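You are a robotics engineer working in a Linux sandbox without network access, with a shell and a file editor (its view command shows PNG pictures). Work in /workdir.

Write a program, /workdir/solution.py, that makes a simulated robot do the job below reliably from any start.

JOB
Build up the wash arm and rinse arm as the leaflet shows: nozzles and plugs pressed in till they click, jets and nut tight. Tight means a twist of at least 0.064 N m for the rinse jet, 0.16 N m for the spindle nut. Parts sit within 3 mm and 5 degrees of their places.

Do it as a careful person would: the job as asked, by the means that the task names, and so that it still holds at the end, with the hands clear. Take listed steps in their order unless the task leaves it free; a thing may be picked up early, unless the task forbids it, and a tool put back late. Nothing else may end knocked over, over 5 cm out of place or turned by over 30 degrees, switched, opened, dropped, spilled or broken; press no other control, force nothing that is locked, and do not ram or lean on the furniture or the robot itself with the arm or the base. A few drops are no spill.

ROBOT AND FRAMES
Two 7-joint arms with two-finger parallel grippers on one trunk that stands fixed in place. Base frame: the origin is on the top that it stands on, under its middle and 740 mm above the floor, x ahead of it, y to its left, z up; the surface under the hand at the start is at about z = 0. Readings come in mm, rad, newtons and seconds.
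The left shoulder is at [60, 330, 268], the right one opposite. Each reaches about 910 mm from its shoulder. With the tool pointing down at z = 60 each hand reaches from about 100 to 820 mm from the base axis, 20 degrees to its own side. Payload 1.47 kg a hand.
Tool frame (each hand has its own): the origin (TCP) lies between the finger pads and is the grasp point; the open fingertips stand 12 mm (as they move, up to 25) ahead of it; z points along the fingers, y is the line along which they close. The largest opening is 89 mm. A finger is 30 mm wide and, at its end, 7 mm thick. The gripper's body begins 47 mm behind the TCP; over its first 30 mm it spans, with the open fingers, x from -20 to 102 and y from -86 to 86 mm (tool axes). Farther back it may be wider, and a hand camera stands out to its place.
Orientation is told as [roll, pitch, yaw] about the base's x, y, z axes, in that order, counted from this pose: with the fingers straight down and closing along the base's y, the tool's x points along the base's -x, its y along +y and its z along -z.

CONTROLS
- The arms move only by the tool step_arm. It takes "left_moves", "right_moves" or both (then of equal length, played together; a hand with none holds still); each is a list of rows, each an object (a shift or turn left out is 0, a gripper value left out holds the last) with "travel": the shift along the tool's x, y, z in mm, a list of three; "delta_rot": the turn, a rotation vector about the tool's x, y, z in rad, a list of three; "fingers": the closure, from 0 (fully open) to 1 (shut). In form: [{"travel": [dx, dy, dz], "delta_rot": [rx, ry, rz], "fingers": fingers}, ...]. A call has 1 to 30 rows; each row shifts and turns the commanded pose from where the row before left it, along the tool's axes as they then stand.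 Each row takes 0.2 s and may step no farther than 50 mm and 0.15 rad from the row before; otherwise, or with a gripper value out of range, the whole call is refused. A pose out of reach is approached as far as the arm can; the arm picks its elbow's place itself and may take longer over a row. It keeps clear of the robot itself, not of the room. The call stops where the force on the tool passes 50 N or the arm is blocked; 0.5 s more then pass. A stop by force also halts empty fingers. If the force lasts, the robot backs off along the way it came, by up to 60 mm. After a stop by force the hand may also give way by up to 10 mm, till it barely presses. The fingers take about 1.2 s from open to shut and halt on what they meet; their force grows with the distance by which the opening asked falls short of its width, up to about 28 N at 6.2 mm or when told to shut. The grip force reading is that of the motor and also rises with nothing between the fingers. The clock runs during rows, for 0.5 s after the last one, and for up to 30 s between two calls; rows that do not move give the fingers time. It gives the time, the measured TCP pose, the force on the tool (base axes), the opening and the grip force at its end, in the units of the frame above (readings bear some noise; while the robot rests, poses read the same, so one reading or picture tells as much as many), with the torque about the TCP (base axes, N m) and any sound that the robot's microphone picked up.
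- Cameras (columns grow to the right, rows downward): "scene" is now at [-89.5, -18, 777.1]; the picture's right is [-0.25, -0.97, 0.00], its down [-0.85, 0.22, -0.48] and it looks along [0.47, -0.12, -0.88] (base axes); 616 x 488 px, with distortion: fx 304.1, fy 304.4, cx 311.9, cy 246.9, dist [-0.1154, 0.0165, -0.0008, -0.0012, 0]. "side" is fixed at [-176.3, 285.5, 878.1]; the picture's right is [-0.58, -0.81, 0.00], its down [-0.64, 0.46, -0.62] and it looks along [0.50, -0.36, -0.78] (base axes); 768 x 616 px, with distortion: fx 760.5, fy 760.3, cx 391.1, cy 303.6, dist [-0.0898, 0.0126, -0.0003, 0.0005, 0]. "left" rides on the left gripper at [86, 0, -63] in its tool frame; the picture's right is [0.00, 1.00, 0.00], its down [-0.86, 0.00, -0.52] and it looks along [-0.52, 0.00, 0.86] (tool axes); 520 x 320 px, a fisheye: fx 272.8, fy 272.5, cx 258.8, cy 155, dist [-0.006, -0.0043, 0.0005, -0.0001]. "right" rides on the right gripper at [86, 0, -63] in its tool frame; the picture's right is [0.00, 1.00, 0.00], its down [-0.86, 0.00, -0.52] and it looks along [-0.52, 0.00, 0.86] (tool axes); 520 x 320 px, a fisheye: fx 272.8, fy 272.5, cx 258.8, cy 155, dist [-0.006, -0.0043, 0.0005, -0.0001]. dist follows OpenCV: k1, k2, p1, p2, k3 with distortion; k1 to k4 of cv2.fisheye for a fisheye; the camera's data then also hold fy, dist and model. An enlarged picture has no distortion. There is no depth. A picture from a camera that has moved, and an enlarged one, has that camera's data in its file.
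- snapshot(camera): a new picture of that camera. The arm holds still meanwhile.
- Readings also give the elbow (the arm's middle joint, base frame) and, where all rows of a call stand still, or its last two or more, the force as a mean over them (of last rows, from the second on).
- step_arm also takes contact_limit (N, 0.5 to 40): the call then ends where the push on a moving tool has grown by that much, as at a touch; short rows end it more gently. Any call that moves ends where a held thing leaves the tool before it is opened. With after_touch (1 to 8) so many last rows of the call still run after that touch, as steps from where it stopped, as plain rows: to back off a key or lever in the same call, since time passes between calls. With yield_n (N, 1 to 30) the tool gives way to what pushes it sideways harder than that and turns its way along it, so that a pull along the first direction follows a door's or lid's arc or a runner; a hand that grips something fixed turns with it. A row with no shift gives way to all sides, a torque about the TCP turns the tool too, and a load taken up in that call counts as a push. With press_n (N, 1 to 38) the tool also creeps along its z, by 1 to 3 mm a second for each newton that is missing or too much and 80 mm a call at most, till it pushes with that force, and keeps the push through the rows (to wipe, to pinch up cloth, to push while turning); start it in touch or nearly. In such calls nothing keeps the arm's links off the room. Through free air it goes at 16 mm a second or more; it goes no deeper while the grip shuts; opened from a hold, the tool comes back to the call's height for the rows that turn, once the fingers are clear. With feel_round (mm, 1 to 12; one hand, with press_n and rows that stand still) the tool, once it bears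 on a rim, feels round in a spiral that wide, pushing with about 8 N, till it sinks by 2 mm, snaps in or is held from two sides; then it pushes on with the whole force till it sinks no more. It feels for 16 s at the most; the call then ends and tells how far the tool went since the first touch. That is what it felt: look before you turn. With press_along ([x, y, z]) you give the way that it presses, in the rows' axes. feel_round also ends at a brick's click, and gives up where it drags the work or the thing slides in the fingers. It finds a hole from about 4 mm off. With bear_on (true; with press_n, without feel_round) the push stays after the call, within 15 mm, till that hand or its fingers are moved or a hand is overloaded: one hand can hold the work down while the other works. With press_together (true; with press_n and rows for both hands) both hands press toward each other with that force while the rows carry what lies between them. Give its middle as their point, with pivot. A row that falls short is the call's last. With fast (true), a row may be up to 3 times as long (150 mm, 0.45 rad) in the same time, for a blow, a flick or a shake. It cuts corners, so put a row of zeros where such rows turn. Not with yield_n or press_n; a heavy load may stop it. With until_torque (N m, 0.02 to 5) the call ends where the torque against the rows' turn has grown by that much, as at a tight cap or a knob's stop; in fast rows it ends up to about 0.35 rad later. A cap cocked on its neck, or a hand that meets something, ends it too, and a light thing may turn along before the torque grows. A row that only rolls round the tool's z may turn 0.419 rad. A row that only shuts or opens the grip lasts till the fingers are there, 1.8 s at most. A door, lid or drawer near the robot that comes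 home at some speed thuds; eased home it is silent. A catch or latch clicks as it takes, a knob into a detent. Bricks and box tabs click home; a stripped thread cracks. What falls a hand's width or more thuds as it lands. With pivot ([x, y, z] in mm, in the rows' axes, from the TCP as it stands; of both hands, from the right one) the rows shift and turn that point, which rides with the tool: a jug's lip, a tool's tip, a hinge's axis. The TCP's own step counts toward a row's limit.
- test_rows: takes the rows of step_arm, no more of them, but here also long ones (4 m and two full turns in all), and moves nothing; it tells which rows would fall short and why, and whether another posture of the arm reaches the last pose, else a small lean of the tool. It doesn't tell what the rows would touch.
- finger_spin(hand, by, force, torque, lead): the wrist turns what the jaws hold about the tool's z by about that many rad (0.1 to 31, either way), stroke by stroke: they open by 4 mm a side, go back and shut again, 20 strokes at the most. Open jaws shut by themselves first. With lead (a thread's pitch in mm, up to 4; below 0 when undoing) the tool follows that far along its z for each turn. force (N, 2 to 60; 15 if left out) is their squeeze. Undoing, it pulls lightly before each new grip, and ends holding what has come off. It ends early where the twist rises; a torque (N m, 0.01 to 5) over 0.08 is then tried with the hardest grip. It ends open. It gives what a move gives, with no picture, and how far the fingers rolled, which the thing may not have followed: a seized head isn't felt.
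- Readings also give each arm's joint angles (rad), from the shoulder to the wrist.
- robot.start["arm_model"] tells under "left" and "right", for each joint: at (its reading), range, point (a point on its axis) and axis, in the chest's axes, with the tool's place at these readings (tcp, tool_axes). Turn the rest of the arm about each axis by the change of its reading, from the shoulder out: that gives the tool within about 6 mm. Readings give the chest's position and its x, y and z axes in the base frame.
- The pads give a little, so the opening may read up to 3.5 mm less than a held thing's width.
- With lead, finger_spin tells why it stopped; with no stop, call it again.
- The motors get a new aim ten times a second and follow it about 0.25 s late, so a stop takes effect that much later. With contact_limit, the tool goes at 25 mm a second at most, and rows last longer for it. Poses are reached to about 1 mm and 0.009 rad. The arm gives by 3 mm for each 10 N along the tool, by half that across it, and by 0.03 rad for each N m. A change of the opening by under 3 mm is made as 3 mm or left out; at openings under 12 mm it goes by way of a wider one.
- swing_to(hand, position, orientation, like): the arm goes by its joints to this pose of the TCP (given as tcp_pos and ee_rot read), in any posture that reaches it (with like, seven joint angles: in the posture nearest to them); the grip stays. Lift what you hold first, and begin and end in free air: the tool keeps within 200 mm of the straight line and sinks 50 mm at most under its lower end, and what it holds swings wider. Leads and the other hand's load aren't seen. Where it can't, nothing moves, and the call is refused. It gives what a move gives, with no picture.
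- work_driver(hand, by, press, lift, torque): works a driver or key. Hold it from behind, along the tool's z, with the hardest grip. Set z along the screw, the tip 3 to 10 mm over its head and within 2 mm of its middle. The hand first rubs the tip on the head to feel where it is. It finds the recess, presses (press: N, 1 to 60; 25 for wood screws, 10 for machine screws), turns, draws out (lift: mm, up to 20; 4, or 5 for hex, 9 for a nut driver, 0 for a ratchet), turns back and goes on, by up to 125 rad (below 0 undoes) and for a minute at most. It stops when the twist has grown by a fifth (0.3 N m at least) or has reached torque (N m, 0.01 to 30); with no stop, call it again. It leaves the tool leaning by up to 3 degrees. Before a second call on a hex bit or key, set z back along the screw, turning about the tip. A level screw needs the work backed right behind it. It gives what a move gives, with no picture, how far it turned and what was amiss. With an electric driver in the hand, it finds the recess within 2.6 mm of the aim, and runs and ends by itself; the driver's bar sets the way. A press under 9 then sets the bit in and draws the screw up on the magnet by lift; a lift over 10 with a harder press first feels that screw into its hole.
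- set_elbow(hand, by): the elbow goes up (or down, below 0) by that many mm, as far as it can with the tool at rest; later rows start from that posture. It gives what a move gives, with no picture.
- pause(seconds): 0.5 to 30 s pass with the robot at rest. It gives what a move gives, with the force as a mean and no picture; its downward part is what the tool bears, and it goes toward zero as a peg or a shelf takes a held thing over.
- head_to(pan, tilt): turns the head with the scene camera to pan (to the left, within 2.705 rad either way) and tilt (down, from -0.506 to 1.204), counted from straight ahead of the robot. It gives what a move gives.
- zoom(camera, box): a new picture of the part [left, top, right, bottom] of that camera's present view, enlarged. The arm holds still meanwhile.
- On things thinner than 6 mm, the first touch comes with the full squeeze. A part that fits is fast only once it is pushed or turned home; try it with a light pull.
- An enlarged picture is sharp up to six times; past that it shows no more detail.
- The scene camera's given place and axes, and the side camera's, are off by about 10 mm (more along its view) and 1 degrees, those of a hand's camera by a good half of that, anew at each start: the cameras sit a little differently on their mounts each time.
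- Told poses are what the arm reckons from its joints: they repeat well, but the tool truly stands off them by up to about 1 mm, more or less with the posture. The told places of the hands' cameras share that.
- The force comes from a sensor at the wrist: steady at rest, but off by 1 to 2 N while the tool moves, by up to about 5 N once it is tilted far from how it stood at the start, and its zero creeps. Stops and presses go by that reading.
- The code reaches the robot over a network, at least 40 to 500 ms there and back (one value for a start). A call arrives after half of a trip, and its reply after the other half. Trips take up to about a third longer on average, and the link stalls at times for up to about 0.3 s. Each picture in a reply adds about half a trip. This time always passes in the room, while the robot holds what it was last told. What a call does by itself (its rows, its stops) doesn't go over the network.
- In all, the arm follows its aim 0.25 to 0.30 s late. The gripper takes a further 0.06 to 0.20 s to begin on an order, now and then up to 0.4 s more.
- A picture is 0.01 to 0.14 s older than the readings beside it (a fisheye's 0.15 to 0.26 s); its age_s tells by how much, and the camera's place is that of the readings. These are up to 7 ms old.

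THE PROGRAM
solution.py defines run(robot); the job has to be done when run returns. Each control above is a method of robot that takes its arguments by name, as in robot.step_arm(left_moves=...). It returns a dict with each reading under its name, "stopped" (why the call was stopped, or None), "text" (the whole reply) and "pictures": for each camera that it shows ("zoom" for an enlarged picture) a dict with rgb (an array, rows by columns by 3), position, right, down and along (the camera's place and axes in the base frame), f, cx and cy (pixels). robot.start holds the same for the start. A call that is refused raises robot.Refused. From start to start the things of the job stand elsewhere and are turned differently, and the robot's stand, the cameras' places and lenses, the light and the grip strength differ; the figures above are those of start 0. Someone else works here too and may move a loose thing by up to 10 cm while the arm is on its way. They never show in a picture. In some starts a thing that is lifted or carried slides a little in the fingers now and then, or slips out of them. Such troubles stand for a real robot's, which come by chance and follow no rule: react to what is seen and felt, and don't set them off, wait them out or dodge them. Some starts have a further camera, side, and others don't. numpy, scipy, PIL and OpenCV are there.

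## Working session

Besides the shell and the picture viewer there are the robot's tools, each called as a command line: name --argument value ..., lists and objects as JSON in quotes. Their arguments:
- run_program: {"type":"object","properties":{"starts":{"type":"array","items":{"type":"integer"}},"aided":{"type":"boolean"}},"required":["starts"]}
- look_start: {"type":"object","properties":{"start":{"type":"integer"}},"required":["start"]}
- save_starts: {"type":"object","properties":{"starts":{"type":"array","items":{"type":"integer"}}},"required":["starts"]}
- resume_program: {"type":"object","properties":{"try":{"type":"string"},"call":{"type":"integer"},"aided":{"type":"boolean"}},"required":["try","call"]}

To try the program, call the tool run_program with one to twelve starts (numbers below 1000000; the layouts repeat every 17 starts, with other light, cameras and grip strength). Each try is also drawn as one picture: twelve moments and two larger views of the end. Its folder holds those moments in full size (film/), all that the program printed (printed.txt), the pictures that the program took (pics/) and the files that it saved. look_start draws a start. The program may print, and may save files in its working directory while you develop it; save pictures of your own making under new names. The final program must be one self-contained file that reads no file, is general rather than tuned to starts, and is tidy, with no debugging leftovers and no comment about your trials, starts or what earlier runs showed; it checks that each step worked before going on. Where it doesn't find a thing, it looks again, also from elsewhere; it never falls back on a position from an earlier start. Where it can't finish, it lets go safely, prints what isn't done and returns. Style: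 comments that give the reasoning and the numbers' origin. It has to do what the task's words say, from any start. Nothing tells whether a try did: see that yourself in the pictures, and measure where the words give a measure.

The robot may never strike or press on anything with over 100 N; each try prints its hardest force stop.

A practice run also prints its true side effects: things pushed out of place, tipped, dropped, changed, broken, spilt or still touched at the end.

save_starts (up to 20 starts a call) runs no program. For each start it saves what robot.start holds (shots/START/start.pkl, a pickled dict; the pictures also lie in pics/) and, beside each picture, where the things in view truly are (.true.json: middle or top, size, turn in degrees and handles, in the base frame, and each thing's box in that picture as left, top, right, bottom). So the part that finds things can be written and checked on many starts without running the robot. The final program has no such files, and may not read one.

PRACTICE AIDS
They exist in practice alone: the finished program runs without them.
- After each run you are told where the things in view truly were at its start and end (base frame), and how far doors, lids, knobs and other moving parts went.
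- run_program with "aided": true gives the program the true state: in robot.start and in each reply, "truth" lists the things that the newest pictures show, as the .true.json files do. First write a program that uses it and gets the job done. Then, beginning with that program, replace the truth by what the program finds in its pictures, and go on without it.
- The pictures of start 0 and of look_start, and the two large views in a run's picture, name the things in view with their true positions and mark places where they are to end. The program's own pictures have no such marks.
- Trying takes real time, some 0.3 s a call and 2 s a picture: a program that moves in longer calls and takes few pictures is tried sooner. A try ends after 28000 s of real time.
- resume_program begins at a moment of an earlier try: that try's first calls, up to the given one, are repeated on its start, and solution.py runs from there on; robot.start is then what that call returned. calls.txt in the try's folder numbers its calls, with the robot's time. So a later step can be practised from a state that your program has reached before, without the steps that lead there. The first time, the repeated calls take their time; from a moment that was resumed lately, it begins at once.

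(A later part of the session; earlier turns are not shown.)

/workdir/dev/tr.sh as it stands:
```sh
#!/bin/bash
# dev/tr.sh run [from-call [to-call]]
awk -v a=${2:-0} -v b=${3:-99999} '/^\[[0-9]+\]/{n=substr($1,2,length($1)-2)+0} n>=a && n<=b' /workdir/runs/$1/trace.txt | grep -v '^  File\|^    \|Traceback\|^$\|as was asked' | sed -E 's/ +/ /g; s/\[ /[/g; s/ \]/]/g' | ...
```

run_program --starts '[0,1,2,3,4,5,6,9,14,15]' --aided true

```text
start 0: the program ran to its end; ended at 4246 s after 2636 calls; force stops 0; side effects: none; picture: runs/030_start0/film.png
truly, at the start (base frame, mm): arm manifold middle [370.0, -100.0, 77.0], turned -90.0 degrees; seal ring middle [315.0, 25.0, 12.0], turned 90.0 degrees; thrust washer middle [405.0, 25.0, 12.0], turned 90.0 degrees; wash arm middle [496.0, -14.0, 29.0], turned -90.0 degrees; bearing bush middle [232.0, 39.0, 24.0], turned 179.0 degrees; spacer sleeve middle [234.0, -116.0, 16.0], turned -29.0 degrees; rinse arm middle [178.0, -152.0, 9.0], turned 92.0 degrees; top washer middle [294.0, -523.0, 4.0], turned -58.0 degrees; wash nozzle middle [229.0, 252.0, 11.0], turned 171.0 degrees; wash nozzle middle [243.0, 152.0, 19.0], turned 9.0 degrees; wash nozzle middle [269.0, 99.0, 19.0], turned -69.0 degrees; wash nozzle middle [310.0, 279.0, 11.0], turned 55.0 degrees; wash nozzle middle [362.0, 297.0, 11.0], turned 164.0 degrees; wash nozzle middle [418.0, 273.0, 11.0], turned 90.0 degrees; end plug middle [192.0, 98.0, 13.0], turned -68.0 degrees; end plug middle [266.0, 201.0, 21.0], turned -86.0 degrees
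truly, at the end (base frame, mm): arm manifold middle [370.0, -101.0, 77.0], turned -90.0 degrees; seal ring middle [371.0, -101.0, 43.0], turned 89.0 degrees; thrust washer middle [371.0, -101.0, 52.0], turned 60.0 degrees; wash arm middle [370.0, -101.0, 69.0], turned 90.0 degrees; bearing bush middle [370.0, -101.0, 76.0], turned 139.0 degrees; spacer sleeve middle [371.0, -101.0, 99.0], turned 1.0 degrees; rinse arm middle [371.0, -101.0, 116.0], turned -179.0 degrees; top washer middle [294.0, -523.0, 4.0], turned -58.0 degrees; wash nozzle middle [370.0, -161.0, 79.0], turned 107.0 degrees; wash nozzle middle [369.0, -1.0, 79.0], turned 156.0 degrees; wash nozzle middle [369.0, -41.0, 79.0], turned -13.0 degrees; wash nozzle middle [370.0, -201.0, 80.0], turned 29.0 degrees; wash nozzle middle [370.0, -241.0, 79.0], turned 29.0 degrees; wash nozzle middle [369.0, 39.0, 80.0], turned -114.0 degrees; end plug middle [370.0, -282.0, 79.0], turned -127.0 degrees; end plug middle [369.0, 80.0, 79.0], turned -116.0 degrees
wash nozzle at +60 mm: the fingers didn't shut on the wash nozzle
rinse arm: no rinse arm is to be had
rinse arm: the manifold isn't where it was
rinse jet at +70 mm: the rinse jet didn't come tight
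rinse jet at +70 mm: the rinse jet didn't come tight
rinse jet at +135 mm: no rinse jet is to be had
rinse jet at +135 mm: no rinse jet is to be had
rinse jet at +135 mm: no rinse jet is to be had
rinse jet at +135 mm: no rinse jet is to be had
rinse jet at +135 mm: no rinse jet is to be had
rinse jet at +135 mm: no rinse jet is to be had
rinse jet at +135 mm: no rinse jet is to be had
rinse jet at +135 mm: no rinse jet is to be had
Not done: rinse jet at +135 mm, rinse jet at -135 mm, top washer, spindle nut

start 1: the program ran to its end; ended at 1185 s after 843 calls; force stops 0; side effects: none; picture: runs/030_start1/film.png
truly, at the start (base frame, mm): arm manifold middle [320.0, 50.0, 77.0], turned -90.0 degrees; seal ring middle [355.0, 189.0, 12.0], turned 163.0 degrees; thrust washer middle [177.0, 189.0, 12.0], turned 176.0 degrees; wash arm middle [445.0, 150.0, 29.0], turned -90.0 degrees; bearing bush middle [207.0, -57.0, 24.0], turned -95.0 degrees; spacer sleeve middle [340.0, -75.0, 16.0], turned 90.0 degrees; rinse arm middle [132.0, 13.0, 14.0], turned 83.0 degrees; top washer middle [369.0, -207.0, 12.0], turned -127.0 degrees; wash nozzle middle [195.0, 243.0, 19.0], turned -59.0 degrees; wash nozzle middle [166.0, 375.0, 19.0], turned 46.0 degrees; wash nozzle middle [220.0, 339.0, 19.0], turned -21.0 degrees; wash nozzle middle [368.0, 420.0, 11.0], turned 158.0 degrees; wash nozzle middle [315.0, 298.0, 23.0], turned 90.0 degrees; wash nozzle middle [167.0, 302.0, 19.0], turned -139.0 degrees; end plug middle [306.0, 405.0, 13.0], turned 135.0 degrees; end plug middle [222.0, 426.0, 13.0], turned -128.0 degrees
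truly, at the end (base frame, mm): arm manifold middle [320.0, 50.0, 77.0], turned -90.0 degrees; seal ring middle [324.0, 59.0, 49.0], turned 178.0 degrees; thrust washer middle [177.0, 189.0, 12.0], turned 176.0 degrees; wash arm middle [445.0, 150.0, 29.0], turned -90.0 degrees; bearing bush middle [207.0, -57.0, 24.0], turned -95.0 degrees; spacer sleeve middle [340.0, -75.0, 16.0], turned 90.0 degrees; rinse arm middle [131.0, 13.0, 14.0], turned 83.0 degrees; top washer middle [369.0, -207.0, 12.0], turned -127.0 degrees; wash nozzle middle [198.0, 239.0, 19.0], turned -64.0 degrees; wash nozzle middle [170.0, 377.0, 19.0], turned 26.0 degrees; wash nozzle middle [224.0, 336.0, 19.0], turned -26.0 degrees; wash nozzle middle [368.0, 420.0, 11.0], turned 158.0 degrees; wash nozzle middle [315.0, 298.0, 23.0], turned 90.0 degrees; wash nozzle middle [164.0, 298.0, 19.0], turned -135.0 degrees; end plug middle [306.0, 405.0, 13.0], turned 135.0 degrees; end plug middle [222.0, 426.0, 13.0], turned -128.0 degrees
seal ring: the seal ring doesn't go down the spindle
seal ring: no seal ring is to be had
seal ring: no seal ring is to be had
seal ring: no seal ring is to be had
seal ring: no seal ring is to be had
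seal ring: no seal ring is to be had
seal ring: no seal ring is to be had
seal ring: no seal ring is to be had
Not done: seal ring, thrust washer, wash arm, bearing bush, wash nozzle at +60 mm, wash nozzle at +100 mm, wash nozzle at +140 mm, wash nozzle at -60 mm, wash nozzle at -100 mm, wash nozzle at -140 mm, end plug at -180 mm, end plug at +180 mm, spacer sleeve, rinse arm, rinse jet at +70 mm, rinse jet at -70 mm, rinse jet at +135 mm, rinse jet at -135 mm, top washer, spindle nut

start 2: the program ran to its end; ended at 2772 s after 1872 calls; force stops 0; side effects: none; picture: runs/030_start2/film.png
truly, at the start (base frame, mm): arm manifold middle [320.0, -50.0, 77.0], turned -90.0 degrees; seal ring middle [278.0, 71.0, 12.0], turned -80.0 degrees; thrust washer middle [355.0, 75.0, 12.0], turned 90.0 degrees; wash arm middle [445.0, 50.0, 29.0], turned -90.0 degrees; bearing bush middle [265.0, -175.0, 24.0], turned 90.0 degrees; spacer sleeve middle [207.0, 82.0, 16.0], turned -113.0 degrees; rinse arm middle [190.0, -130.0, 25.0], turned -90.0 degrees; top washer middle [396.0, -314.0, 12.0], turned -26.0 degrees; wash nozzle middle [155.0, 121.0, 19.0], turned 90.0 degrees; wash nozzle middle [272.0, 288.0, 19.0], turned 75.0 degrees; wash nozzle middle [191.0, 173.0, 19.0], turned -10.0 degrees; wash nozzle middle [118.0, 175.0, 10.0], turned -138.0 degrees; wash nozzle middle [310.0, 301.0, 11.0], turned -4.0 degrees; wash nozzle middle [210.0, 322.0, 11.0], turned -18.0 degrees; end plug middle [372.0, 318.0, 13.0], turned 57.0 degrees; end plug middle [214.0, 270.0, 21.0], turned 55.0 degrees
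truly, at the end (base frame, mm): arm manifold middle [320.0, -50.0, 77.0], turned -90.0 degrees; seal ring middle [320.0, -49.0, 43.0], turned -49.0 degrees; thrust washer middle [321.0, -49.0, 52.0], turned -60.0 degrees; wash arm middle [320.0, -49.0, 69.0], turned -89.0 degrees; bearing bush middle [320.0, -50.0, 76.0], turned 126.0 degrees; spacer sleeve middle [207.0, 82.0, 16.0], turned -113.0 degrees; rinse arm middle [190.0, -130.0, 25.0], turned -90.0 degrees; top washer middle [396.0, -314.0, 12.0], turned -26.0 degrees; wash nozzle middle [317.0, 51.0, 79.0], turned -41.0 degrees; wash nozzle middle [258.0, 541.0, 8.0], turned -109.0 degrees; wash nozzle middle [318.0, 11.0, 80.0], turned -35.0 degrees; wash nozzle middle [316.0, 91.0, 79.0], turned -155.0 degrees; wash nozzle middle [321.0, -149.0, 80.0], turned 32.0 degrees; wash nozzle middle [321.0, -109.0, 79.0], turned -106.0 degrees; end plug middle [372.0, 318.0, 13.0], turned 57.0 degrees; end plug middle [214.0, 270.0, 21.0], turned 55.0 degrees
wash arm: stopped in row 3 (left hand): the held thing left the tool; the commanded pose is now the measured one
wash nozzle at +140 mm: stopped in row 5 (left hand): the held thing left the tool; the commanded pose is now the measured one
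wash nozzle at -140 mm: no wash nozzle is to be had
wash nozzle at -140 mm: no wash nozzle is to be had
wash nozzle at -140 mm: no wash nozzle is to be had
wash nozzle at -140 mm: no wash nozzle is to be had
wash nozzle at -140 mm: no wash nozzle is to be had
wash nozzle at -140 mm: no wash nozzle is to be had
wash nozzle at -140 mm: no wash nozzle is to be had
wash nozzle at -140 mm: no wash nozzle is to be had
Not done: wash nozzle at -140 mm, end plug at -180 mm, end plug at +180 mm, spacer sleeve, rinse arm, rinse jet at +70 mm, rinse jet at -70 mm, rinse jet at +135 mm, rinse jet at -135 mm, top washer, spindle nut

start 3: the program ran to its end; ended at 4798 s after 3064 calls; force stops 0; side effects: none; picture: runs/030_start3/film.png
truly, at the start (base frame, mm): arm manifold middle [370.0, 0.0, 77.0], turned -90.0 degrees; seal ring middle [315.0, 125.0, 12.0], turned 90.0 degrees; thrust washer middle [405.0, 125.0, 12.0], turned 90.0 degrees; wash arm middle [505.0, 92.0, 29.0], turned 88.0 degrees; bearing bush middle [139.0, -90.0, 16.0], turned 26.0 degrees; spacer sleeve middle [389.0, -100.0, 16.0], turned -75.0 degrees; rinse arm middle [183.0, 115.0, 15.0], turned -112.0 degrees; top washer middle [379.0, -391.0, 4.0], turned 56.0 degrees; wash nozzle middle [310.0, 300.0, 23.0], turned 90.0 degrees; wash nozzle middle [422.0, 355.0, 11.0], turned -55.0 degrees; wash nozzle middle [365.0, 197.0, 23.0], turned -2.0 degrees; wash nozzle middle [347.0, 336.0, 19.0], turned 19.0 degrees; wash nozzle middle [280.0, 396.0, 11.0], turned -170.0 degrees; wash nozzle middle [294.0, 349.0, 12.0], turned 51.0 degrees; end plug middle [359.0, 387.0, 13.0], turned -82.0 degrees; end plug middle [420.0, 248.0, 23.0], turned 90.0 degrees
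truly, at the end (base frame, mm): arm manifold middle [370.0, 0.0, 77.0], turned -90.0 degrees; seal ring middle [370.0, 0.0, 43.0], turned 90.0 degrees; thrust washer middle [370.0, -1.0, 52.0], turned -150.0 degrees; wash arm middle [370.0, -1.0, 69.0], turned 89.0 degrees; bearing bush middle [370.0, -1.0, 76.0], turned 106.0 degrees; spacer sleeve middle [455.0, -181.0, 16.0], turned -91.0 degrees; rinse arm middle [181.0, 115.0, 15.0], turned -112.0 degrees; top washer middle [379.0, -391.0, 4.0], turned 56.0 degrees; wash nozzle middle [372.0, 99.0, 79.0], turned 150.0 degrees; wash nozzle middle [523.0, 356.0, 11.0], turned -67.0 degrees; wash nozzle middle [371.0, 59.0, 80.0], turned 1.0 degrees; wash nozzle middle [518.0, 318.0, 18.0], turned 0.0 degrees; wash nozzle middle [248.0, -47.0, 18.0], turned 61.0 degrees; wash nozzle middle [372.0, 139.0, 79.0], turned 106.0 degrees; end plug middle [359.0, 387.0, 13.0], turned -82.0 degrees; end plug middle [420.0, 248.0, 23.0], turned 90.0 degrees
wash nozzle at +140 mm: the wash nozzle isn't where it should be
wash nozzle at -60 mm: the wash arm isn't where it should be
wash nozzle at -60 mm: no wash nozzle is to be had
wash nozzle at -60 mm: no wash nozzle is to be had
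wash nozzle at -60 mm: no wash nozzle is to be had
wash nozzle at -60 mm: no wash nozzle is to be had
wash nozzle at -60 mm: no wash nozzle is to be had
wash nozzle at -60 mm: no wash nozzle is to be had
wash nozzle at -60 mm: no wash nozzle is to be had
Not done: wash nozzle at -60 mm, wash nozzle at -100 mm, wash nozzle at -140 mm, end plug at -180 mm, end plug at +180 mm, spacer sleeve, rinse arm, rinse jet at +70 mm, rinse jet at -70 mm, rinse jet at +135 mm, rinse jet at -135 mm, top washer, spindle nut

start 4: the program ran to its end; ended at 2837 s after 1440 calls; force stops 0; side effects: none; picture: runs/030_start4/film.png
truly, at the start (base frame, mm): arm manifold middle [304.0, -63.0, 77.0], turned 175.0 degrees; seal ring middle [265.0, 75.0, 12.0], turned 90.0 degrees; thrust washer middle [355.0, 75.0, 12.0], turned 90.0 degrees; wash arm middle [445.0, 50.0, 29.0], turned -90.0 degrees; bearing bush middle [195.0, 79.0, 24.0], turned -104.0 degrees; spacer sleeve middle [340.0, -175.0, 16.0], turned 90.0 degrees; rinse arm middle [190.0, -130.0, 25.0], turned -90.0 degrees; top washer middle [255.0, -206.0, 12.0], turned -107.0 degrees; wash nozzle middle [260.0, 250.0, 23.0], turned 90.0 degrees; wash nozzle middle [329.0, 310.0, 11.0], turned 118.0 degrees; wash nozzle middle [247.0, 322.0, 11.0], turned -173.0 degrees; wash nozzle middle [193.0, 317.0, 11.0], turned -24.0 degrees; wash nozzle middle [203.0, 140.0, 19.0], turned 161.0 degrees; wash nozzle middle [280.0, 320.0, 10.0], turned 119.0 degrees; end plug middle [383.0, 339.0, 13.0], turned 105.0 degrees; end plug middle [188.0, 227.0, 21.0], turned 34.0 degrees
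truly, at the end (base frame, mm): arm manifold middle [304.0, -63.0, 77.0], turned 175.0 degrees; seal ring middle [305.0, -63.0, 43.0], turned 111.0 degrees; thrust washer middle [305.0, -62.0, 52.0], turned 56.0 degrees; wash arm middle [303.0, -62.0, 69.0], turned -94.0 degrees; bearing bush middle [304.0, -63.0, 76.0], turned -80.0 degrees; spacer sleeve middle [304.0, -63.0, 99.0], turned 86.0 degrees; rinse arm middle [304.0, -63.0, 116.0], turned -6.0 degrees; top washer middle [304.0, -63.0, 128.0], turned 64.0 degrees; wash nozzle middle [311.0, 37.0, 79.0], turned 148.0 degrees; wash nozzle middle [299.0, -122.0, 80.0], turned 52.0 degrees; wash nozzle middle [293.0, -202.0, 80.0], turned 9.0 degrees; wash nozzle middle [314.0, 77.0, 79.0], turned 83.0 degrees; wash nozzle middle [308.0, -3.0, 80.0], turned 160.0 degrees; wash nozzle middle [296.0, -162.0, 80.0], turned -119.0 degrees; end plug middle [317.0, 118.0, 79.0], turned 98.0 degrees; end plug middle [289.0, -243.0, 79.0], turned -60.0 degrees
wash arm: stopped in row 2 (left hand): the held thing left the tool; the commanded pose is now the measured one
end plug at +180 mm: the wash arm isn't where it was
end plug at +180 mm: the wash arm isn't where it was
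The wash arm and the rinse arm are built up.

start 5: the program ran to its end; ended at 1465 s after 812 calls; force stops 0; side effects: none; picture: runs/030_start5/film.png
truly, at the start (base frame, mm): arm manifold middle [370.0, 50.0, 77.0], turned -90.0 degrees; seal ring middle [333.0, 184.0, 12.0], turned -157.0 degrees; thrust washer middle [405.0, 175.0, 12.0], turned 90.0 degrees; wash arm middle [495.0, 150.0, 29.0], turned -90.0 degrees; bearing bush middle [378.0, -78.0, 24.0], turned 22.0 degrees; spacer sleeve middle [255.0, -65.0, 16.0], turned 121.0 degrees; rinse arm middle [226.0, 157.0, 22.0], turned 103.0 degrees; top washer middle [202.0, -167.0, 12.0], turned 149.0 degrees; wash nozzle middle [319.0, 423.0, 11.0], turned 107.0 degrees; wash nozzle middle [310.0, 298.0, 23.0], turned 90.0 degrees; wash nozzle middle [372.0, 443.0, 11.0], turned 61.0 degrees; wash nozzle middle [256.0, 384.0, 18.0], turned -53.0 degrees; wash nozzle middle [311.0, 383.0, 18.0], turned -71.0 degrees; wash nozzle middle [365.0, 246.0, 23.0], turned 90.0 degrees; end plug middle [427.0, 410.0, 13.0], turned -116.0 degrees; end plug middle [420.0, 298.0, 23.0], turned 90.0 degrees
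truly, at the end (base frame, mm): arm manifold middle [371.0, 51.0, 77.0], turned -90.0 degrees; seal ring middle [371.0, 52.0, 43.0], turned 171.0 degrees; thrust washer middle [371.0, 51.0, 52.0], turned 59.0 degrees; wash arm middle [370.0, 52.0, 69.0], turned 90.0 degrees; bearing bush middle [370.0, 52.0, 76.0], turned 9.0 degrees; spacer sleeve middle [255.0, -65.0, 16.0], turned 121.0 degrees; rinse arm middle [226.0, 158.0, 22.0], turned 103.0 degrees; top washer middle [202.0, -167.0, 12.0], turned 149.0 degrees; wash nozzle middle [319.0, 423.0, 11.0], turned 107.0 degrees; wash nozzle middle [369.0, 152.0, 79.0], turned 122.0 degrees; wash nozzle middle [369.0, 192.0, 80.0], turned -116.0 degrees; wash nozzle middle [370.0, -8.0, 79.0], turned -172.0 degrees; wash nozzle middle [312.0, 384.0, 18.0], turned -71.0 degrees; wash nozzle middle [369.0, 112.0, 79.0], turned 63.0 degrees; end plug middle [427.0, 410.0, 13.0], turned -116.0 degrees; end plug middle [420.0, 298.0, 23.0], turned 90.0 degrees
wash nozzle at -60 mm: the wash nozzle has slid in the fingers
wash nozzle at -60 mm: the wash nozzle isn't where it should be
wash nozzle at -60 mm: neither hand can take the wash nozzle where it is
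wash nozzle at -60 mm: neither hand can take the wash nozzle where it is
wash nozzle at -60 mm: neither hand can take the wash nozzle where it is
wash nozzle at -60 mm: neither hand can take the wash nozzle where it is
wash nozzle at -60 mm: neither hand can take the wash nozzle where it is
wash nozzle at -60 mm: neither hand can take the wash nozzle where it is
Not done: wash nozzle at -60 mm, wash nozzle at -100 mm, wash nozzle at -140 mm, end plug at -180 mm, end plug at +180 mm, spacer sleeve, rinse arm, rinse jet at +70 mm, rinse jet at -70 mm, rinse jet at +135 mm, rinse jet at -135 mm, top washer, spindle nut

start 6: the program ran to its end; ended at 1403 s after 865 calls; force stops 0; side effects: none; picture: runs/030_start6/film.png
truly, at the start (base frame, mm): arm manifold middle [370.0, -50.0, 77.0], turned -90.0 degrees; seal ring middle [252.0, 78.0, 12.0], turned 17.0 degrees; thrust washer middle [334.0, 74.0, 12.0], turned 177.0 degrees; wash arm middle [495.0, 50.0, 29.0], turned -90.0 degrees; bearing bush middle [177.0, 3.0, 16.0], turned 30.0 degrees; spacer sleeve middle [384.0, -156.0, 16.0], turned 9.0 degrees; rinse arm middle [240.0, -130.0, 25.0], turned -90.0 degrees; top washer middle [258.0, -349.0, 12.0], turned 79.0 degrees; wash nozzle middle [264.0, 243.0, 18.0], turned -24.0 degrees; wash nozzle middle [241.0, 140.0, 18.0], turned -67.0 degrees; wash nozzle middle [274.0, 302.0, 11.0], turned -141.0 degrees; wash nozzle middle [189.0, 112.0, 11.0], turned 142.0 degrees; wash nozzle middle [337.0, 290.0, 18.0], turned -141.0 degrees; wash nozzle middle [202.0, 161.0, 18.0], turned -93.0 degrees; end plug middle [260.0, 184.0, 21.0], turned -100.0 degrees; end plug middle [438.0, 339.0, 13.0], turned 136.0 degrees
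truly, at the end (base frame, mm): arm manifold middle [371.0, -51.0, 77.0], turned -90.0 degrees; seal ring middle [371.0, -50.0, 43.0], turned -11.0 degrees; thrust washer middle [371.0, -51.0, 52.0], turned -155.0 degrees; wash arm middle [371.0, -51.0, 69.0], turned -92.0 degrees; bearing bush middle [371.0, -51.0, 76.0], turned 112.0 degrees; spacer sleeve middle [456.0, -216.0, 16.0], turned 17.0 degrees; rinse arm middle [240.0, -130.0, 25.0], turned -90.0 degrees; top washer middle [258.0, -349.0, 12.0], turned 79.0 degrees; wash nozzle middle [265.0, 243.0, 18.0], turned -24.0 degrees; wash nozzle middle [241.0, 139.0, 18.0], turned -67.0 degrees; wash nozzle middle [274.0, 302.0, 11.0], turned -141.0 degrees; wash nozzle middle [372.0, 9.0, 79.0], turned -82.0 degrees; wash nozzle middle [373.0, 48.0, 81.0], turned 104.0 degrees; wash nozzle middle [202.0, 161.0, 18.0], turned -93.0 degrees; end plug middle [260.0, 184.0, 21.0], turned -100.0 degrees; end plug middle [438.0, 339.0, 13.0], turned 136.0 degrees
bearing bush: no bearing bush is to be had
bearing bush: no bearing bush is to be had
wash nozzle at +100 mm: the wash nozzle didn't click
wash nozzle at +100 mm: neither hand can take the wash nozzle where it is
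wash nozzle at +100 mm: neither hand can take the wash nozzle where it is
wash nozzle at +100 mm: neither hand can take the wash nozzle where it is
wash nozzle at +100 mm: neither hand can take the wash nozzle where it is
wash nozzle at +100 mm: neither hand can take the wash nozzle where it is
wash nozzle at +100 mm: neither hand can take the wash nozzle where it is
wash nozzle at +100 mm: neither hand can take the wash nozzle where it is
Not done: wash nozzle at +100 mm, wash nozzle at +140 mm, wash nozzle at -60 mm, wash nozzle at -100 mm, wash nozzle at -140 mm, end plug at -180 mm, end plug at +180 mm, spacer sleeve, rinse arm, rinse jet at +70 mm, rinse jet at -70 mm, rinse jet at +135 mm, rinse jet at -135 mm, top washer, spindle nut

start 9: the program ran to its end; ended at 3997 s after 2667 calls; force stops 0; side effects: none; picture: runs/030_start9/film.png
truly, at the start (base frame, mm): arm manifold middle [370.0, 0.0, 77.0], turned -90.0 degrees; seal ring middle [315.0, 125.0, 12.0], turned 90.0 degrees; thrust washer middle [405.0, 125.0, 12.0], turned 90.0 degrees; wash arm middle [495.0, 100.0, 29.0], turned -90.0 degrees; bearing bush middle [337.0, -129.0, 24.0], turned 45.0 degrees; spacer sleeve middle [437.0, -122.0, 16.0], turned -107.0 degrees; rinse arm middle [186.0, -75.0, 18.0], turned -120.0 degrees; top washer middle [316.0, -345.0, 10.0], turned 43.0 degrees; wash nozzle middle [272.0, 307.0, 19.0], turned -131.0 degrees; wash nozzle middle [433.0, 355.0, 11.0], turned -47.0 degrees; wash nozzle middle [258.0, 260.0, 18.0], turned 25.0 degrees; wash nozzle middle [249.0, 216.0, 19.0], turned 39.0 degrees; wash nozzle middle [233.0, 299.0, 19.0], turned -93.0 degrees; wash nozzle middle [307.0, 354.0, 10.0], turned 38.0 degrees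; end plug middle [384.0, 379.0, 13.0], turned 60.0 degrees; end plug middle [144.0, 195.0, 13.0], turned -104.0 degrees
truly, at the end (base frame, mm): arm manifold middle [371.0, 0.0, 77.0], turned -90.0 degrees; seal ring middle [371.0, 1.0, 43.0], turned 86.0 degrees; thrust washer middle [371.0, 0.0, 52.0], turned -92.0 degrees; wash arm middle [370.0, 1.0, 69.0], turned -90.0 degrees; bearing bush middle [370.0, 1.0, 76.0], turned 32.0 degrees; spacer sleeve middle [456.0, -165.0, 16.0], turned -94.0 degrees; rinse arm middle [186.0, -76.0, 18.0], turned -120.0 degrees; top washer middle [316.0, -347.0, 10.0], turned 42.0 degrees; wash nozzle middle [233.0, 226.0, 18.0], turned -60.0 degrees; wash nozzle middle [370.0, -59.0, 80.0], turned 13.0 degrees; wash nozzle middle [370.0, 101.0, 79.0], turned 99.0 degrees; wash nozzle middle [370.0, 141.0, 80.0], turned -45.0 degrees; wash nozzle middle [483.0, 102.0, 18.0], turned 150.0 degrees; wash nozzle middle [370.0, 61.0, 79.0], turned 144.0 degrees; end plug middle [384.0, 379.0, 13.0], turned 60.0 degrees; end plug middle [144.0, 195.0, 13.0], turned -104.0 degrees
wash nozzle at -100 mm: the wash arm isn't where it should be
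wash nozzle at -100 mm: no wash nozzle is to be had
wash nozzle at -100 mm: no wash nozzle is to be had
wash nozzle at -100 mm: no wash nozzle is to be had
wash nozzle at -100 mm: no wash nozzle is to be had
wash nozzle at -100 mm: no wash nozzle is to be had
wash nozzle at -100 mm: the wash nozzle isn't where it should be
wash nozzle at -100 mm: no wash nozzle is to be had
Not done: wash nozzle at -100 mm, wash nozzle at -140 mm, end plug at -180 mm, end plug at +180 mm, spacer sleeve, rinse arm, rinse jet at +70 mm, rinse jet at -70 mm, rinse jet at +135 mm, rinse jet at -135 mm, top washer, spindle nut

start 14: the program ran to its end; ended at 3170 s after 1862 calls; force stops 0; side effects: none; picture: runs/030_start14/film.png
truly, at the start (base frame, mm): arm manifold middle [370.0, 0.0, 77.0], turned -90.0 degrees; seal ring middle [315.0, 125.0, 12.0], turned 90.0 degrees; thrust washer middle [237.0, 113.0, 12.0], turned 169.0 degrees; wash arm middle [495.0, 100.0, 29.0], turned -90.0 degrees; bearing bush middle [315.0, -125.0, 24.0], turned 90.0 degrees; spacer sleeve middle [390.0, -125.0, 16.0], turned 90.0 degrees; rinse arm middle [193.0, 47.0, 20.0], turned -116.0 degrees; top washer middle [264.0, -201.0, 12.0], turned -11.0 degrees; wash nozzle middle [291.0, 408.0, 10.0], turned 109.0 degrees; wash nozzle middle [214.0, 257.0, 19.0], turned -10.0 degrees; wash nozzle middle [245.0, 259.0, 19.0], turned 163.0 degrees; wash nozzle middle [257.0, 384.0, 10.0], turned -106.0 degrees; wash nozzle middle [394.0, 397.0, 11.0], turned 146.0 degrees; wash nozzle middle [393.0, 158.0, 19.0], turned -95.0 degrees; end plug middle [400.0, 339.0, 21.0], turned 65.0 degrees; end plug middle [307.0, 387.0, 13.0], turned 83.0 degrees
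truly, at the end (base frame, mm): arm manifold middle [371.0, 1.0, 77.0], turned -90.0 degrees; seal ring middle [371.0, 1.0, 43.0], turned 117.0 degrees; thrust washer middle [371.0, 1.0, 52.0], turned -158.0 degrees; wash arm middle [370.0, 1.0, 69.0], turned -90.0 degrees; bearing bush middle [370.0, 1.0, 76.0], turned 77.0 degrees; spacer sleeve middle [370.0, 1.0, 99.0], turned 149.0 degrees; rinse arm middle [371.0, 1.0, 116.0], turned -179.0 degrees; top washer middle [371.0, 1.0, 128.0], turned 111.0 degrees; wash nozzle middle [371.0, -139.0, 79.0], turned 136.0 degrees; wash nozzle middle [369.0, 141.0, 80.0], turned -51.0 degrees; wash nozzle middle [370.0, -59.0, 80.0], turned -153.0 degrees; wash nozzle middle [371.0, -99.0, 80.0], turned -61.0 degrees; wash nozzle middle [369.0, 101.0, 79.0], turned 129.0 degrees; wash nozzle middle [370.0, 61.0, 80.0], turned -19.0 degrees; end plug middle [371.0, -180.0, 79.0], turned 171.0 degrees; end plug middle [369.0, 182.0, 79.0], turned 57.0 degrees
wash nozzle at -100 mm: the wash nozzle has slid in the fingers
wash nozzle at -140 mm: the wash nozzle didn't click
spacer sleeve: stopped in row 7 (right hand): the held thing left the tool; the commanded pose is now the measured one
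The wash arm and the rinse arm are built up.

start 15: the program ran to its end; ended at 2716 s after 1707 calls; force stops 1, the hardest at 50 N; side effects: none; picture: runs/030_start15/film.png
truly, at the start (base frame, mm): arm manifold middle [370.0, 0.0, 77.0], turned -90.0 degrees; seal ring middle [315.0, 125.0, 12.0], turned 90.0 degrees; thrust washer middle [405.0, 125.0, 12.0], turned 90.0 degrees; wash arm middle [495.0, 100.0, 29.0], turned -90.0 degrees; bearing bush middle [315.0, -125.0, 24.0], turned 90.0 degrees; spacer sleeve middle [390.0, -125.0, 16.0], turned 90.0 degrees; rinse arm middle [240.0, -80.0, 25.0], turned -90.0 degrees; top washer middle [454.0, -345.0, 10.0], turned -88.0 degrees; wash nozzle middle [259.0, 330.0, 19.0], turned 0.0 degrees; wash nozzle middle [224.0, 310.0, 19.0], turned 42.0 degrees; wash nozzle middle [210.0, 263.0, 19.0], turned -81.0 degrees; wash nozzle middle [343.0, 369.0, 11.0], turned 170.0 degrees; wash nozzle middle [365.0, 248.0, 23.0], turned 90.0 degrees; wash nozzle middle [375.0, 379.0, 10.0], turned -26.0 degrees; end plug middle [241.0, 215.0, 21.0], turned 111.0 degrees; end plug middle [300.0, 355.0, 13.0], turned -149.0 degrees
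truly, at the end (base frame, mm): arm manifold middle [370.0, 0.0, 77.0], turned -90.0 degrees; seal ring middle [370.0, 0.0, 43.0], turned 90.0 degrees; thrust washer middle [371.0, 0.0, 52.0], turned 91.0 degrees; wash arm middle [370.0, 0.0, 69.0], turned -90.0 degrees; bearing bush middle [370.0, 0.0, 76.0], turned 48.0 degrees; spacer sleeve middle [370.0, 0.0, 99.0], turned 34.0 degrees; rinse arm middle [370.0, 0.0, 116.0], turned 0.0 degrees; top washer middle [454.0, -348.0, 9.0], turned -87.0 degrees; wash nozzle middle [370.0, 140.0, 80.0], turned 125.0 degrees; wash nozzle middle [371.0, -60.0, 79.0], turned 137.0 degrees; wash nozzle middle [370.0, 100.0, 80.0], turned 116.0 degrees; wash nozzle middle [371.0, -140.0, 79.0], turned 101.0 degrees; wash nozzle middle [370.0, 60.0, 79.0], turned 61.0 degrees; wash nozzle middle [371.0, -100.0, 80.0], turned -78.0 degrees; end plug middle [370.0, 181.0, 79.0], turned -98.0 degrees; end plug middle [371.0, -181.0, 79.0], turned -59.0 degrees
bearing bush: the fingers didn't shut on the bearing bush
bearing bush: no bearing bush is to be had
rinse arm: the rinse arm doesn't go over the spindle's end
rinse arm: the rinse arm isn't where it was seen
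rinse arm: the rinse arm isn't where it was seen
rinse arm: the rinse arm isn't where it was seen
rinse arm: the rinse arm doesn't go over the spindle's end
rinse jet at +135 mm: the rinse jet didn't come tight
rinse jet at +135 mm: neither hand can take the rinse jet where it is
rinse jet at +135 mm: neither hand can take the rinse jet where it is
rinse jet at +135 mm: neither hand can take the rinse jet where it is
rinse jet at +135 mm: neither hand can take the rinse jet where it is
rinse jet at +135 mm: neither hand can take the rinse jet where it is
rinse jet at +135 mm: neither hand can take the rinse jet where it is
rinse jet at +135 mm: neither hand can take the rinse jet where it is
Not done: rinse jet at +135 mm, rinse jet at -135 mm, top washer, spindle nut
```

```bash
cd /workdir && grep -h "END t" runs/030_start*/trace.txt; ls runs/030_start14 runs/030_start14/film | grep -v ck_ | tr '\n' ' '
```

```text
[2636] END t 4244.0 real 5666 cpu 314
[843] END t 1183.7 real 1001 cpu 151
[1862] END t 3169.6 real 5928 cpu 101
[1707] END t 2714.7 real 4468 cpu 122
[1872] END t 2770.5 real 3193 cpu 306
[3064] END t 4797.4 real 5222 cpu 395
[1440] END t 2835.0 real 5049 cpu 75
[812] END t 1460.9 real 2175 cpu 55
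[865] END t 1400.6 real 1960 cpu 101
[2667] END t 3995.9 real 4721 cpu 335
runs/030_start14: calls.txt film film.png log.pkl moves.pkl pics printed.txt solution.py trace.txt  runs/030_start14/film: 00_0s.png 01_67s.png 02_164s.png 03_260s.png 04_498s.png 05_755s.png 06_1036s.png 07_1414s.png 08_1931s.png 09_2255s.png 10_2723s.png 11_3170s.png 
```

View /workdir/runs/030_start14/film.png

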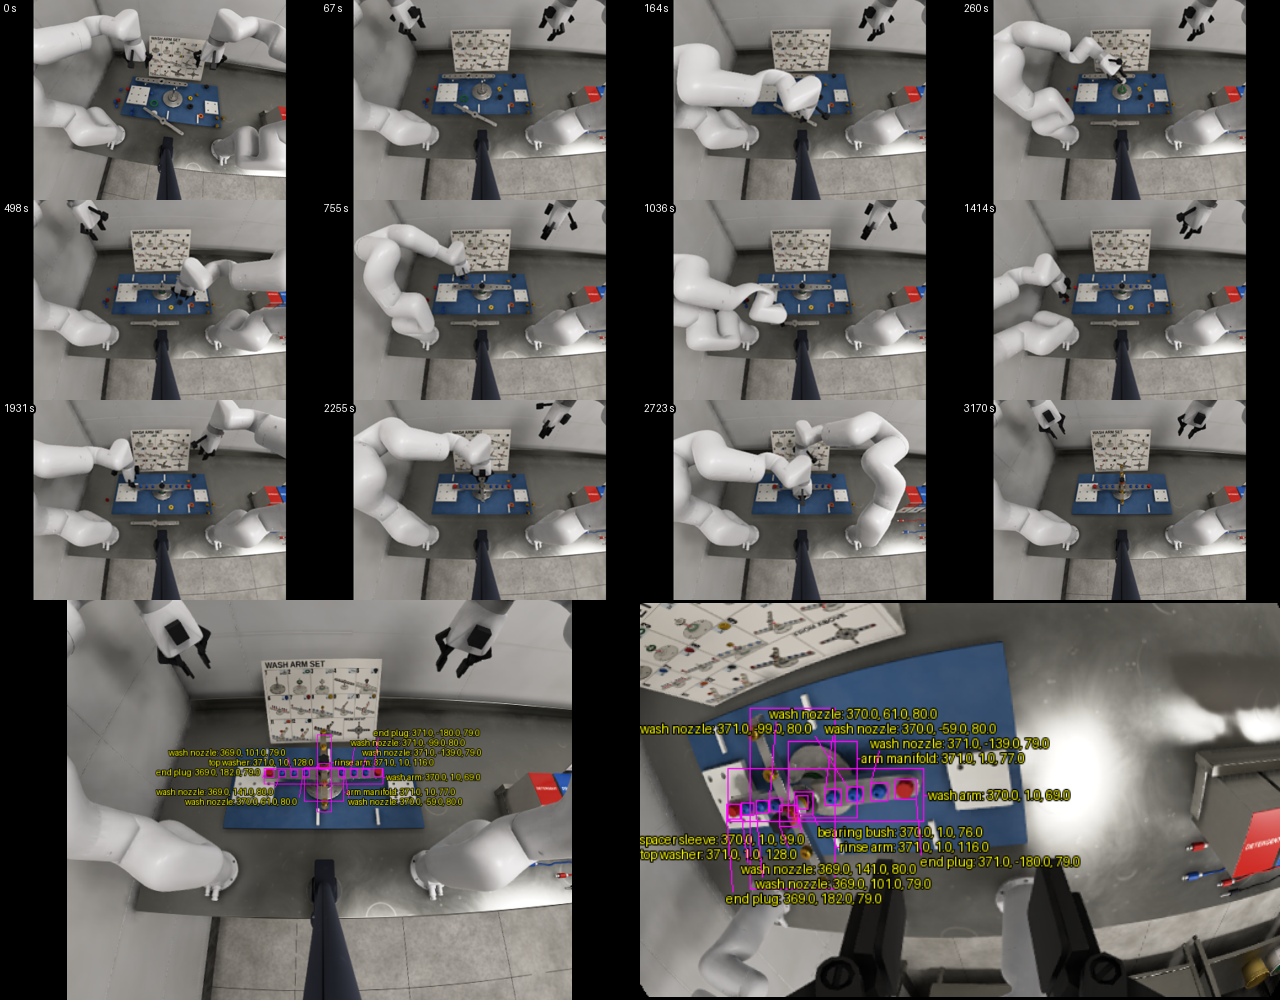

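```bash
cd /workdir && grep -n "=====\|TROUBLE" runs/030_start14/trace.txt | cut -c1-130; n=$(grep "===== rinse jet at +135" runs/030_start14/trace.txt | sed -E 's/\[([0-9]+)\].*/\1/'); W=190 dev/tr.sh 030_start14 $n | grep -v "refit\|touched"
```

```text
7:[72] ===== seal ring t 81 real 93 cpu 11 None
23:[116] ===== thrust washer t 155 real 164 cpu 12 None
53:[198] ===== wash arm t 280 real 269 cpu 16 None
107:[355] ===== bearing bush t 489 real 461 cpu 23 None
121:[388] ===== wash nozzle at +60 mm t 543 real 518 cpu 24 None
153:[459] ===== wash nozzle at +100 mm t 656 real 745 cpu 27 None
221:[590] ===== wash nozzle at +140 mm t 851 real 1199 cpu 30 None
268:[706] ===== wash nozzle at -60 mm t 1020 real 1483 cpu 34 None
308:[790] ===== wash nozzle at -100 mm t 1149 real 1736 cpu 36 None
340:[892] TROUBLE wash nozzle at -100 mm Trouble('the wash nozzle has slid in the fingers') None
373:[966] ===== wash nozzle at -140 mm t 1408 real 2132 cpu 46 None
436:[1096] TROUBLE wash nozzle at -140 mm Trouble("the wash nozzle didn't click") None
494:[1243] ===== end plug at -180 mm t 1817 real 2884 cpu 64 None
528:[1320] ===== end plug at +180 mm t 1929 real 3082 cpu 68 None
574:[1450] ===== spacer sleeve t 2110 real 3374 cpu 74 None
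579:[1465] TROUBLE spacer sleeve Dropped('stopped in row 7 (right hand): the held thing left the tool; the commanded pose is now t
598:[1529] ===== rinse arm t 2216 real 3489 cpu 81 None
613:[1562] ===== rinse jet at +70 mm t 2273 real 3553 cpu 82 None
631:[1602] ===== rinse jet at -70 mm t 2420 real 3953 cpu 83 None
651:[1668] ===== rinse jet at +135 mm t 2599 real 4446 cpu 87 None
671:[1721] ===== rinse jet at -135 mm t 2753 real 4990 cpu 91 None
690:[1776] ===== top washer t 2913 real 5470 cpu 94 None
705:[1820] ===== spindle nut t 2973 real 5547 cpu 96 None
[1668] ===== rinse jet at +135 mm t 2599 real 4446 cpu 87 None
[1676] inspect [260.41 -308.48 19.] [jet[259.6 -307.6 23.] t1 a-3 s0.87]
[1676] take right jet[259.6 -307.6 23.] t1 a-3 s0.87 lean 1.0 (0, 0, 21) spot [0. 0. 21.] 33 2.38
[1689] grip 20.8 21 27.8 [-0.13 0.45 1.06]
[1691] take left rinse[370.7 1.4 115.9] t0 a1 s0.62 lean 0.0 (0, 0, 20.1) spot [-102. 0. 18.5] 40.1 1.41
[1700] grip 20.0 20.1 27.4 [-0.58 0.39 1.08]
[1700] swivel [0.02 -0.09 0.17]
[1702] REFUSED swing_to it found no way there; nothing moved
[1708] in hand [-0.29 -0.06 0.14] [-0.01 -0.2 -0.] 0.86 w 20.8 pic 222
[1710] lower 40.1 -> 13.5 False [-0.36 -0.38 13.49] [0.3 0.3 0.6]
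[1711] lower 13.5 -> 0 True [-0.26 0.12 3.49] [0.2 0.5 1.]
[1712] spin 17.802 7 [-0.86 -1.08 -0.11]
[1713] STOP finger_spin the twist at the wrist rose to the torque asked for
[1713] spin 0.716 2 [-0.76 -0.78 -0.51]
[1721] ===== rinse jet at -135 mm t 2753 real 4990 cpu 91 None
[1730] inspect [269.76 -357.76 11.] [jet[269.2 -356.6 15.2] t0 a5 s0.86]
[1730] take right jet[269.2 -356.6 15.2] t0 a5 s0.86 lean 0.0 (0, 0, 21) spot [0. 0. 21.] 33 2.26
[1743] grip 20.8 21 27.6 [0.01 0.34 0.66]
[1745] take left rinse[371. 0.7 115.8] t0 a1 s0.62 lean 0.0 (0, 0, 20.1) spot [-102. 0. 18.5] 40.1 1.37
[1752] grip 20.0 20.1 28.0 [-0.17 0.92 0.87]
[1752] swivel [-0.1 -0.85 0.39]
[1763] in hand [0.19 -0.14 0.71] [-0. -0.17 -0.] 0.92 w 20.8 pic 228
[1764] lower 40.1 -> 13.5 False [0.64 0.44 12.98] [0.4 0.3 0.6]
[1766] lower 13.0 -> 0 True [0.14 0.14 4.88] [0.1 0.3 1.]
[1767] spin 16.93 6 [-0.06 0.54 0.58]
[1768] STOP finger_spin the twist at the wrist rose to the torque asked for
[1768] spin 1.641 3 [0.34 0.84 -0.22]
[1776] ===== top washer t 2913 real 5470 cpu 94 None
[1784] inspect [263.72 -200.45 12.] [top[264.5 -200.7 12.] t0 a0 s0.93]
[1784] take right top[264.5 -200.7 12.] t0 a0 s0.93 lean 0.0 (0, 0, 32) spot [0. 0. 22.34] 44 2.21
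[1796] grip 31.2 32 28.4 [0.18 0.22 0.73]
[1801] in hand [-0.36 0.15 0.17] [-0. 1.9 -0.] 0.98 w 31.2 pic 233
[1803] lower 60.6 -> 27.4 False [-0.83 0.2 26.86] [-0.2 0.6 0.8]
[1806] lower 26.9 -> 14.4 False [-0.13 0.6 14.46] [0. 0.6 0.4]
[1808] centre [3.32 -2.05] off [0.33 0.16 14.46]
[1811] centre [1.6 -4.19] off [-0.57 -0.78 14.46]
[1813] lower 14.3 -> 4 False [0.04 -0.63 4.86] [-0.2 0.5 0.7]
[1815] lower 4.9 -> -5 True [0.14 0.57 -0.44] [0. 0.5 1.4]
[1820] ===== spindle nut t 2973 real 5547 cpu 96 None
[1826] inspect [509.07 -246.51 26.75] [nut[507.3 -245.5 27.] t0 a9 s0.86]
[1826] take right nut[507.3 -245.5 27.] t0 a9 s0.86 lean 0.0 (0, 0, 35.7) spot [0. 0. 20.04] 47.7 1.06
[1837] grip 35.5 35.7 27.8 [-0.37 0.36 1.23]
[1842] in hand [0.04 0.54 -0.99] [0.01 0.21 0.] 0.83 w 35.5 pic 238
[1844] lower 40.1 -> 18 False [0.63 -0.1 17.51] [-0.3 0.5 0.3]
[1846] lower 17.5 -> 0 True [0.83 0. 8.71] [2.5 1.3 1.3]
[1847] spin 20.246 7 [-0.17 -0.2 5.01]
[1848] spin 15.708 6 [-0.07 0.9 2.11]
[1849] STOP finger_spin the twist at the wrist rose to the torque asked for
[1849] spin 1.501 3 [-0.07 0.1 1.31]
[1862] swing rinse[370.6 1.3 115.7] t0 a1 s0.62 -0.5061615263374039 0.6761189068657274
[1862] swing wash[370.2 0. 69.3] t0 a90 s0.78 -0.05529854661331254 0.8547118956053241
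[1862] survey manifold[370.5 0.7 -0.] t0 a1 s0.79 []
[1862] END t 3169.6 real 5928 cpu 101
```

```bash
cd /workdir && W=230 dev/tr.sh 030_start1 66 260 | head -50
```

```text
[66] survey manifold[320.1 50.5 0.] t0 a0 s0.80? [wash[444.4 150.2 31.4] t1 a90 s0.92?, rinse[128.9 13.3 15.6] t1 a82 s0.83?, nozzle[192.5 241.7 18.4] t90 a-155 s0.93?, seal[355.5 189.4 12.] t0 a-0 s0.93?, spacer[340.5 -74.8 16.] 
[72] refit manifold[320.1 50.5 0.] t0 a0 s0.80? by [0.21 0.09 0.] [0.03 0.05 0.68] 0.81 pic 25
[72] ===== seal ring t 93 real 101 cpu 11 None
[78] inspect [355.46 189.43 12.] [seal[354.7 189.4 11.8] t0 a0 s0.96]
[78] take left seal[354.7 189.4 11.8] t0 a0 s0.96 lean 48.0 (-48, 0, 54) spot [-13. 0. 20.74] 66 3.22
[82] refit seal[354.7 189.4 11.8] t0 a0 s0.96 by [1.99 -0.59 -0.01] [-0.01 0.01 0.6] 1.0 pic 29
[85] touched False False 0.52 [-0.2 -0.49 0.52]
[87] grip 49.6 54 2.3 [-3.82 0.4 3.2]
[92] in hand [-0.23 -0.18 -0.77] [0. -0.51 -0.] 0.48 w 48.7 pic 30
[92] slid? [-0.23 -0.18 -0.77] [0. -0.51 -0.] 0.53
[92] refit manifold[320.3 50.6 0.] t0 a1 s0.81 by [2.14 -0.73 -0.] [0. 0. -0.17] 0.96 pic 30
[94] lower 149.9 -> 113.4 False [0.13 0.66 113.16] [-3.3 0.3 0.7]
[97] lower 113.2 -> 100.4 False [0.23 -0.64 100.56] [-3.3 0. 0.8]
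[101] lower 100.6 -> 4 True [0.33 0.36 10.86] [-3.8 0.2 0.6]
[104] centre [10.5 -12.52] off [-0.27 1.18 14.16]
[108] centre [9.95 -4.21] off [2.04 2.88 14.16]
[110] lower 13.4 -> 4 True [-0.01 -0.11 9.36] [-2.9 -0.4 1.5]
[113] centre [3.04 -3.56] off [-0.17 0.2 12.66]
[117] centre [6.86 -3.16] off [1.32 1.3 12.66]
[119] lower 12.9 -> 4 True [-0.53 -0.41 9.86] [-3.3 0.2 1.4]
[124] lower 12.8 -> -5 True [0.67 0.39 9.86] [-3.6 0.4 1.5]
[124] TROUBLE seal ring Trouble("the seal ring doesn't go down the spindle") None
[125] in recovery: Dropped('stopped in row 6 (left hand): the held thing left the tool; the commanded pose is now the measured one')
[134] on seat? [-1.35 -1.47 5.81] 0.3538063928201093 pic 31
[141] refit manifold[322.5 49.8 0.] t0 a1 s0.81 by [-1.9 0.58 0.] [-0.13 -0.66 -0.22] 0.83 pic -1
[141] survey manifold[322.5 49.8 0.] t0 a1 s0.81 [wash[444.3 150.2 31.5] t1 a90 s0.93?, rinse[128.8 13.3 15.9] t1 a82 s0.82?, spacer[340.5 -74.8 16.] t0 a0 s0.93?, nozzle[194.6 237.3 18.4] t90 a-155 s0.92?, nozzle[223. 333.8 18.4]
[147] refit manifold[322.5 49.8 0.] t0 a1 s0.81 by [-1.9 0.58 0.] [-0.12 -0.65 -0.21] 0.83 pic -1
[147] survey manifold[322.5 49.8 0.] t0 a1 s0.81 [wash[444.3 150.2 31.5] t1 a90 s0.93?, rinse[128.8 13.3 15.6] t1 a82 s0.83?, nozzle[194.8 237.3 18.4] t90 a-155 s0.94?, spacer[340.5 -74.8 16.] t0 a0 s0.93?, nozzle[223.1 333.8 18.4
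[150] sweep [420.35 150.47 15.] []
[153] sweep [250.35 150.23 15.] []
[156] sweep [80.35 149.99 15.] []
[161] sweep [420.63 -49.53 15.] []
[164] sweep [250.63 -49.77 15.] []
[167] sweep [80.63 -50.01 15.] []
[172] sweep [420.06 350.47 15.] []
[175] sweep [250.06 350.23 15.] []
[179] sweep [80.06 349.99 15.] []
[184] sweep [420.91 -249.53 15.] []
[187] sweep [250.91 -249.77 15.] []
[193] sweep [80.91 -250.01 15.] [nut[66. -256.9 17.8] t90 a77 s0.54?]
[198] sweep [419.78 550.47 15.] []
[201] sweep [249.78 550.23 15.] []
[204] sweep [79.78 549.99 15.] []
[210] sweep [421.19 -449.53 15.] []
[213] sweep [251.19 -449.77 15.] []
[220] sweep [81.19 -450.01 15.] []
[220] TROUBLE seal ring Trouble('no seal ring is to be had') None
[230] refit manifold[322.5 49.8 0.] t0 a1 s0.81 by [-1.89 0.58 0.] [-0.12 -0.65 -0.22] 0.83 pic -1
[230] survey manifold[322.5 49.8 0.] t0 a1 s0.81 [wash[444.4 150.2 31.4] t1 a90 s0.93?, rinse[129. 13.4 15.2] t1 a82 s0.83?, nozzle[194.7 237.4 18.4] t90 a-154 s0.94?, spacer[340.5 -74.8 16.] t0 a0 s0.93?, nozzle[223.1 333.8 18.4]
[236] refit manifold[322.5 49.8 0.] t0 a1 s0.81 by [-1.89 0.58 0.] [-0.13 -0.66 -0.21] 0.83 pic -1
```

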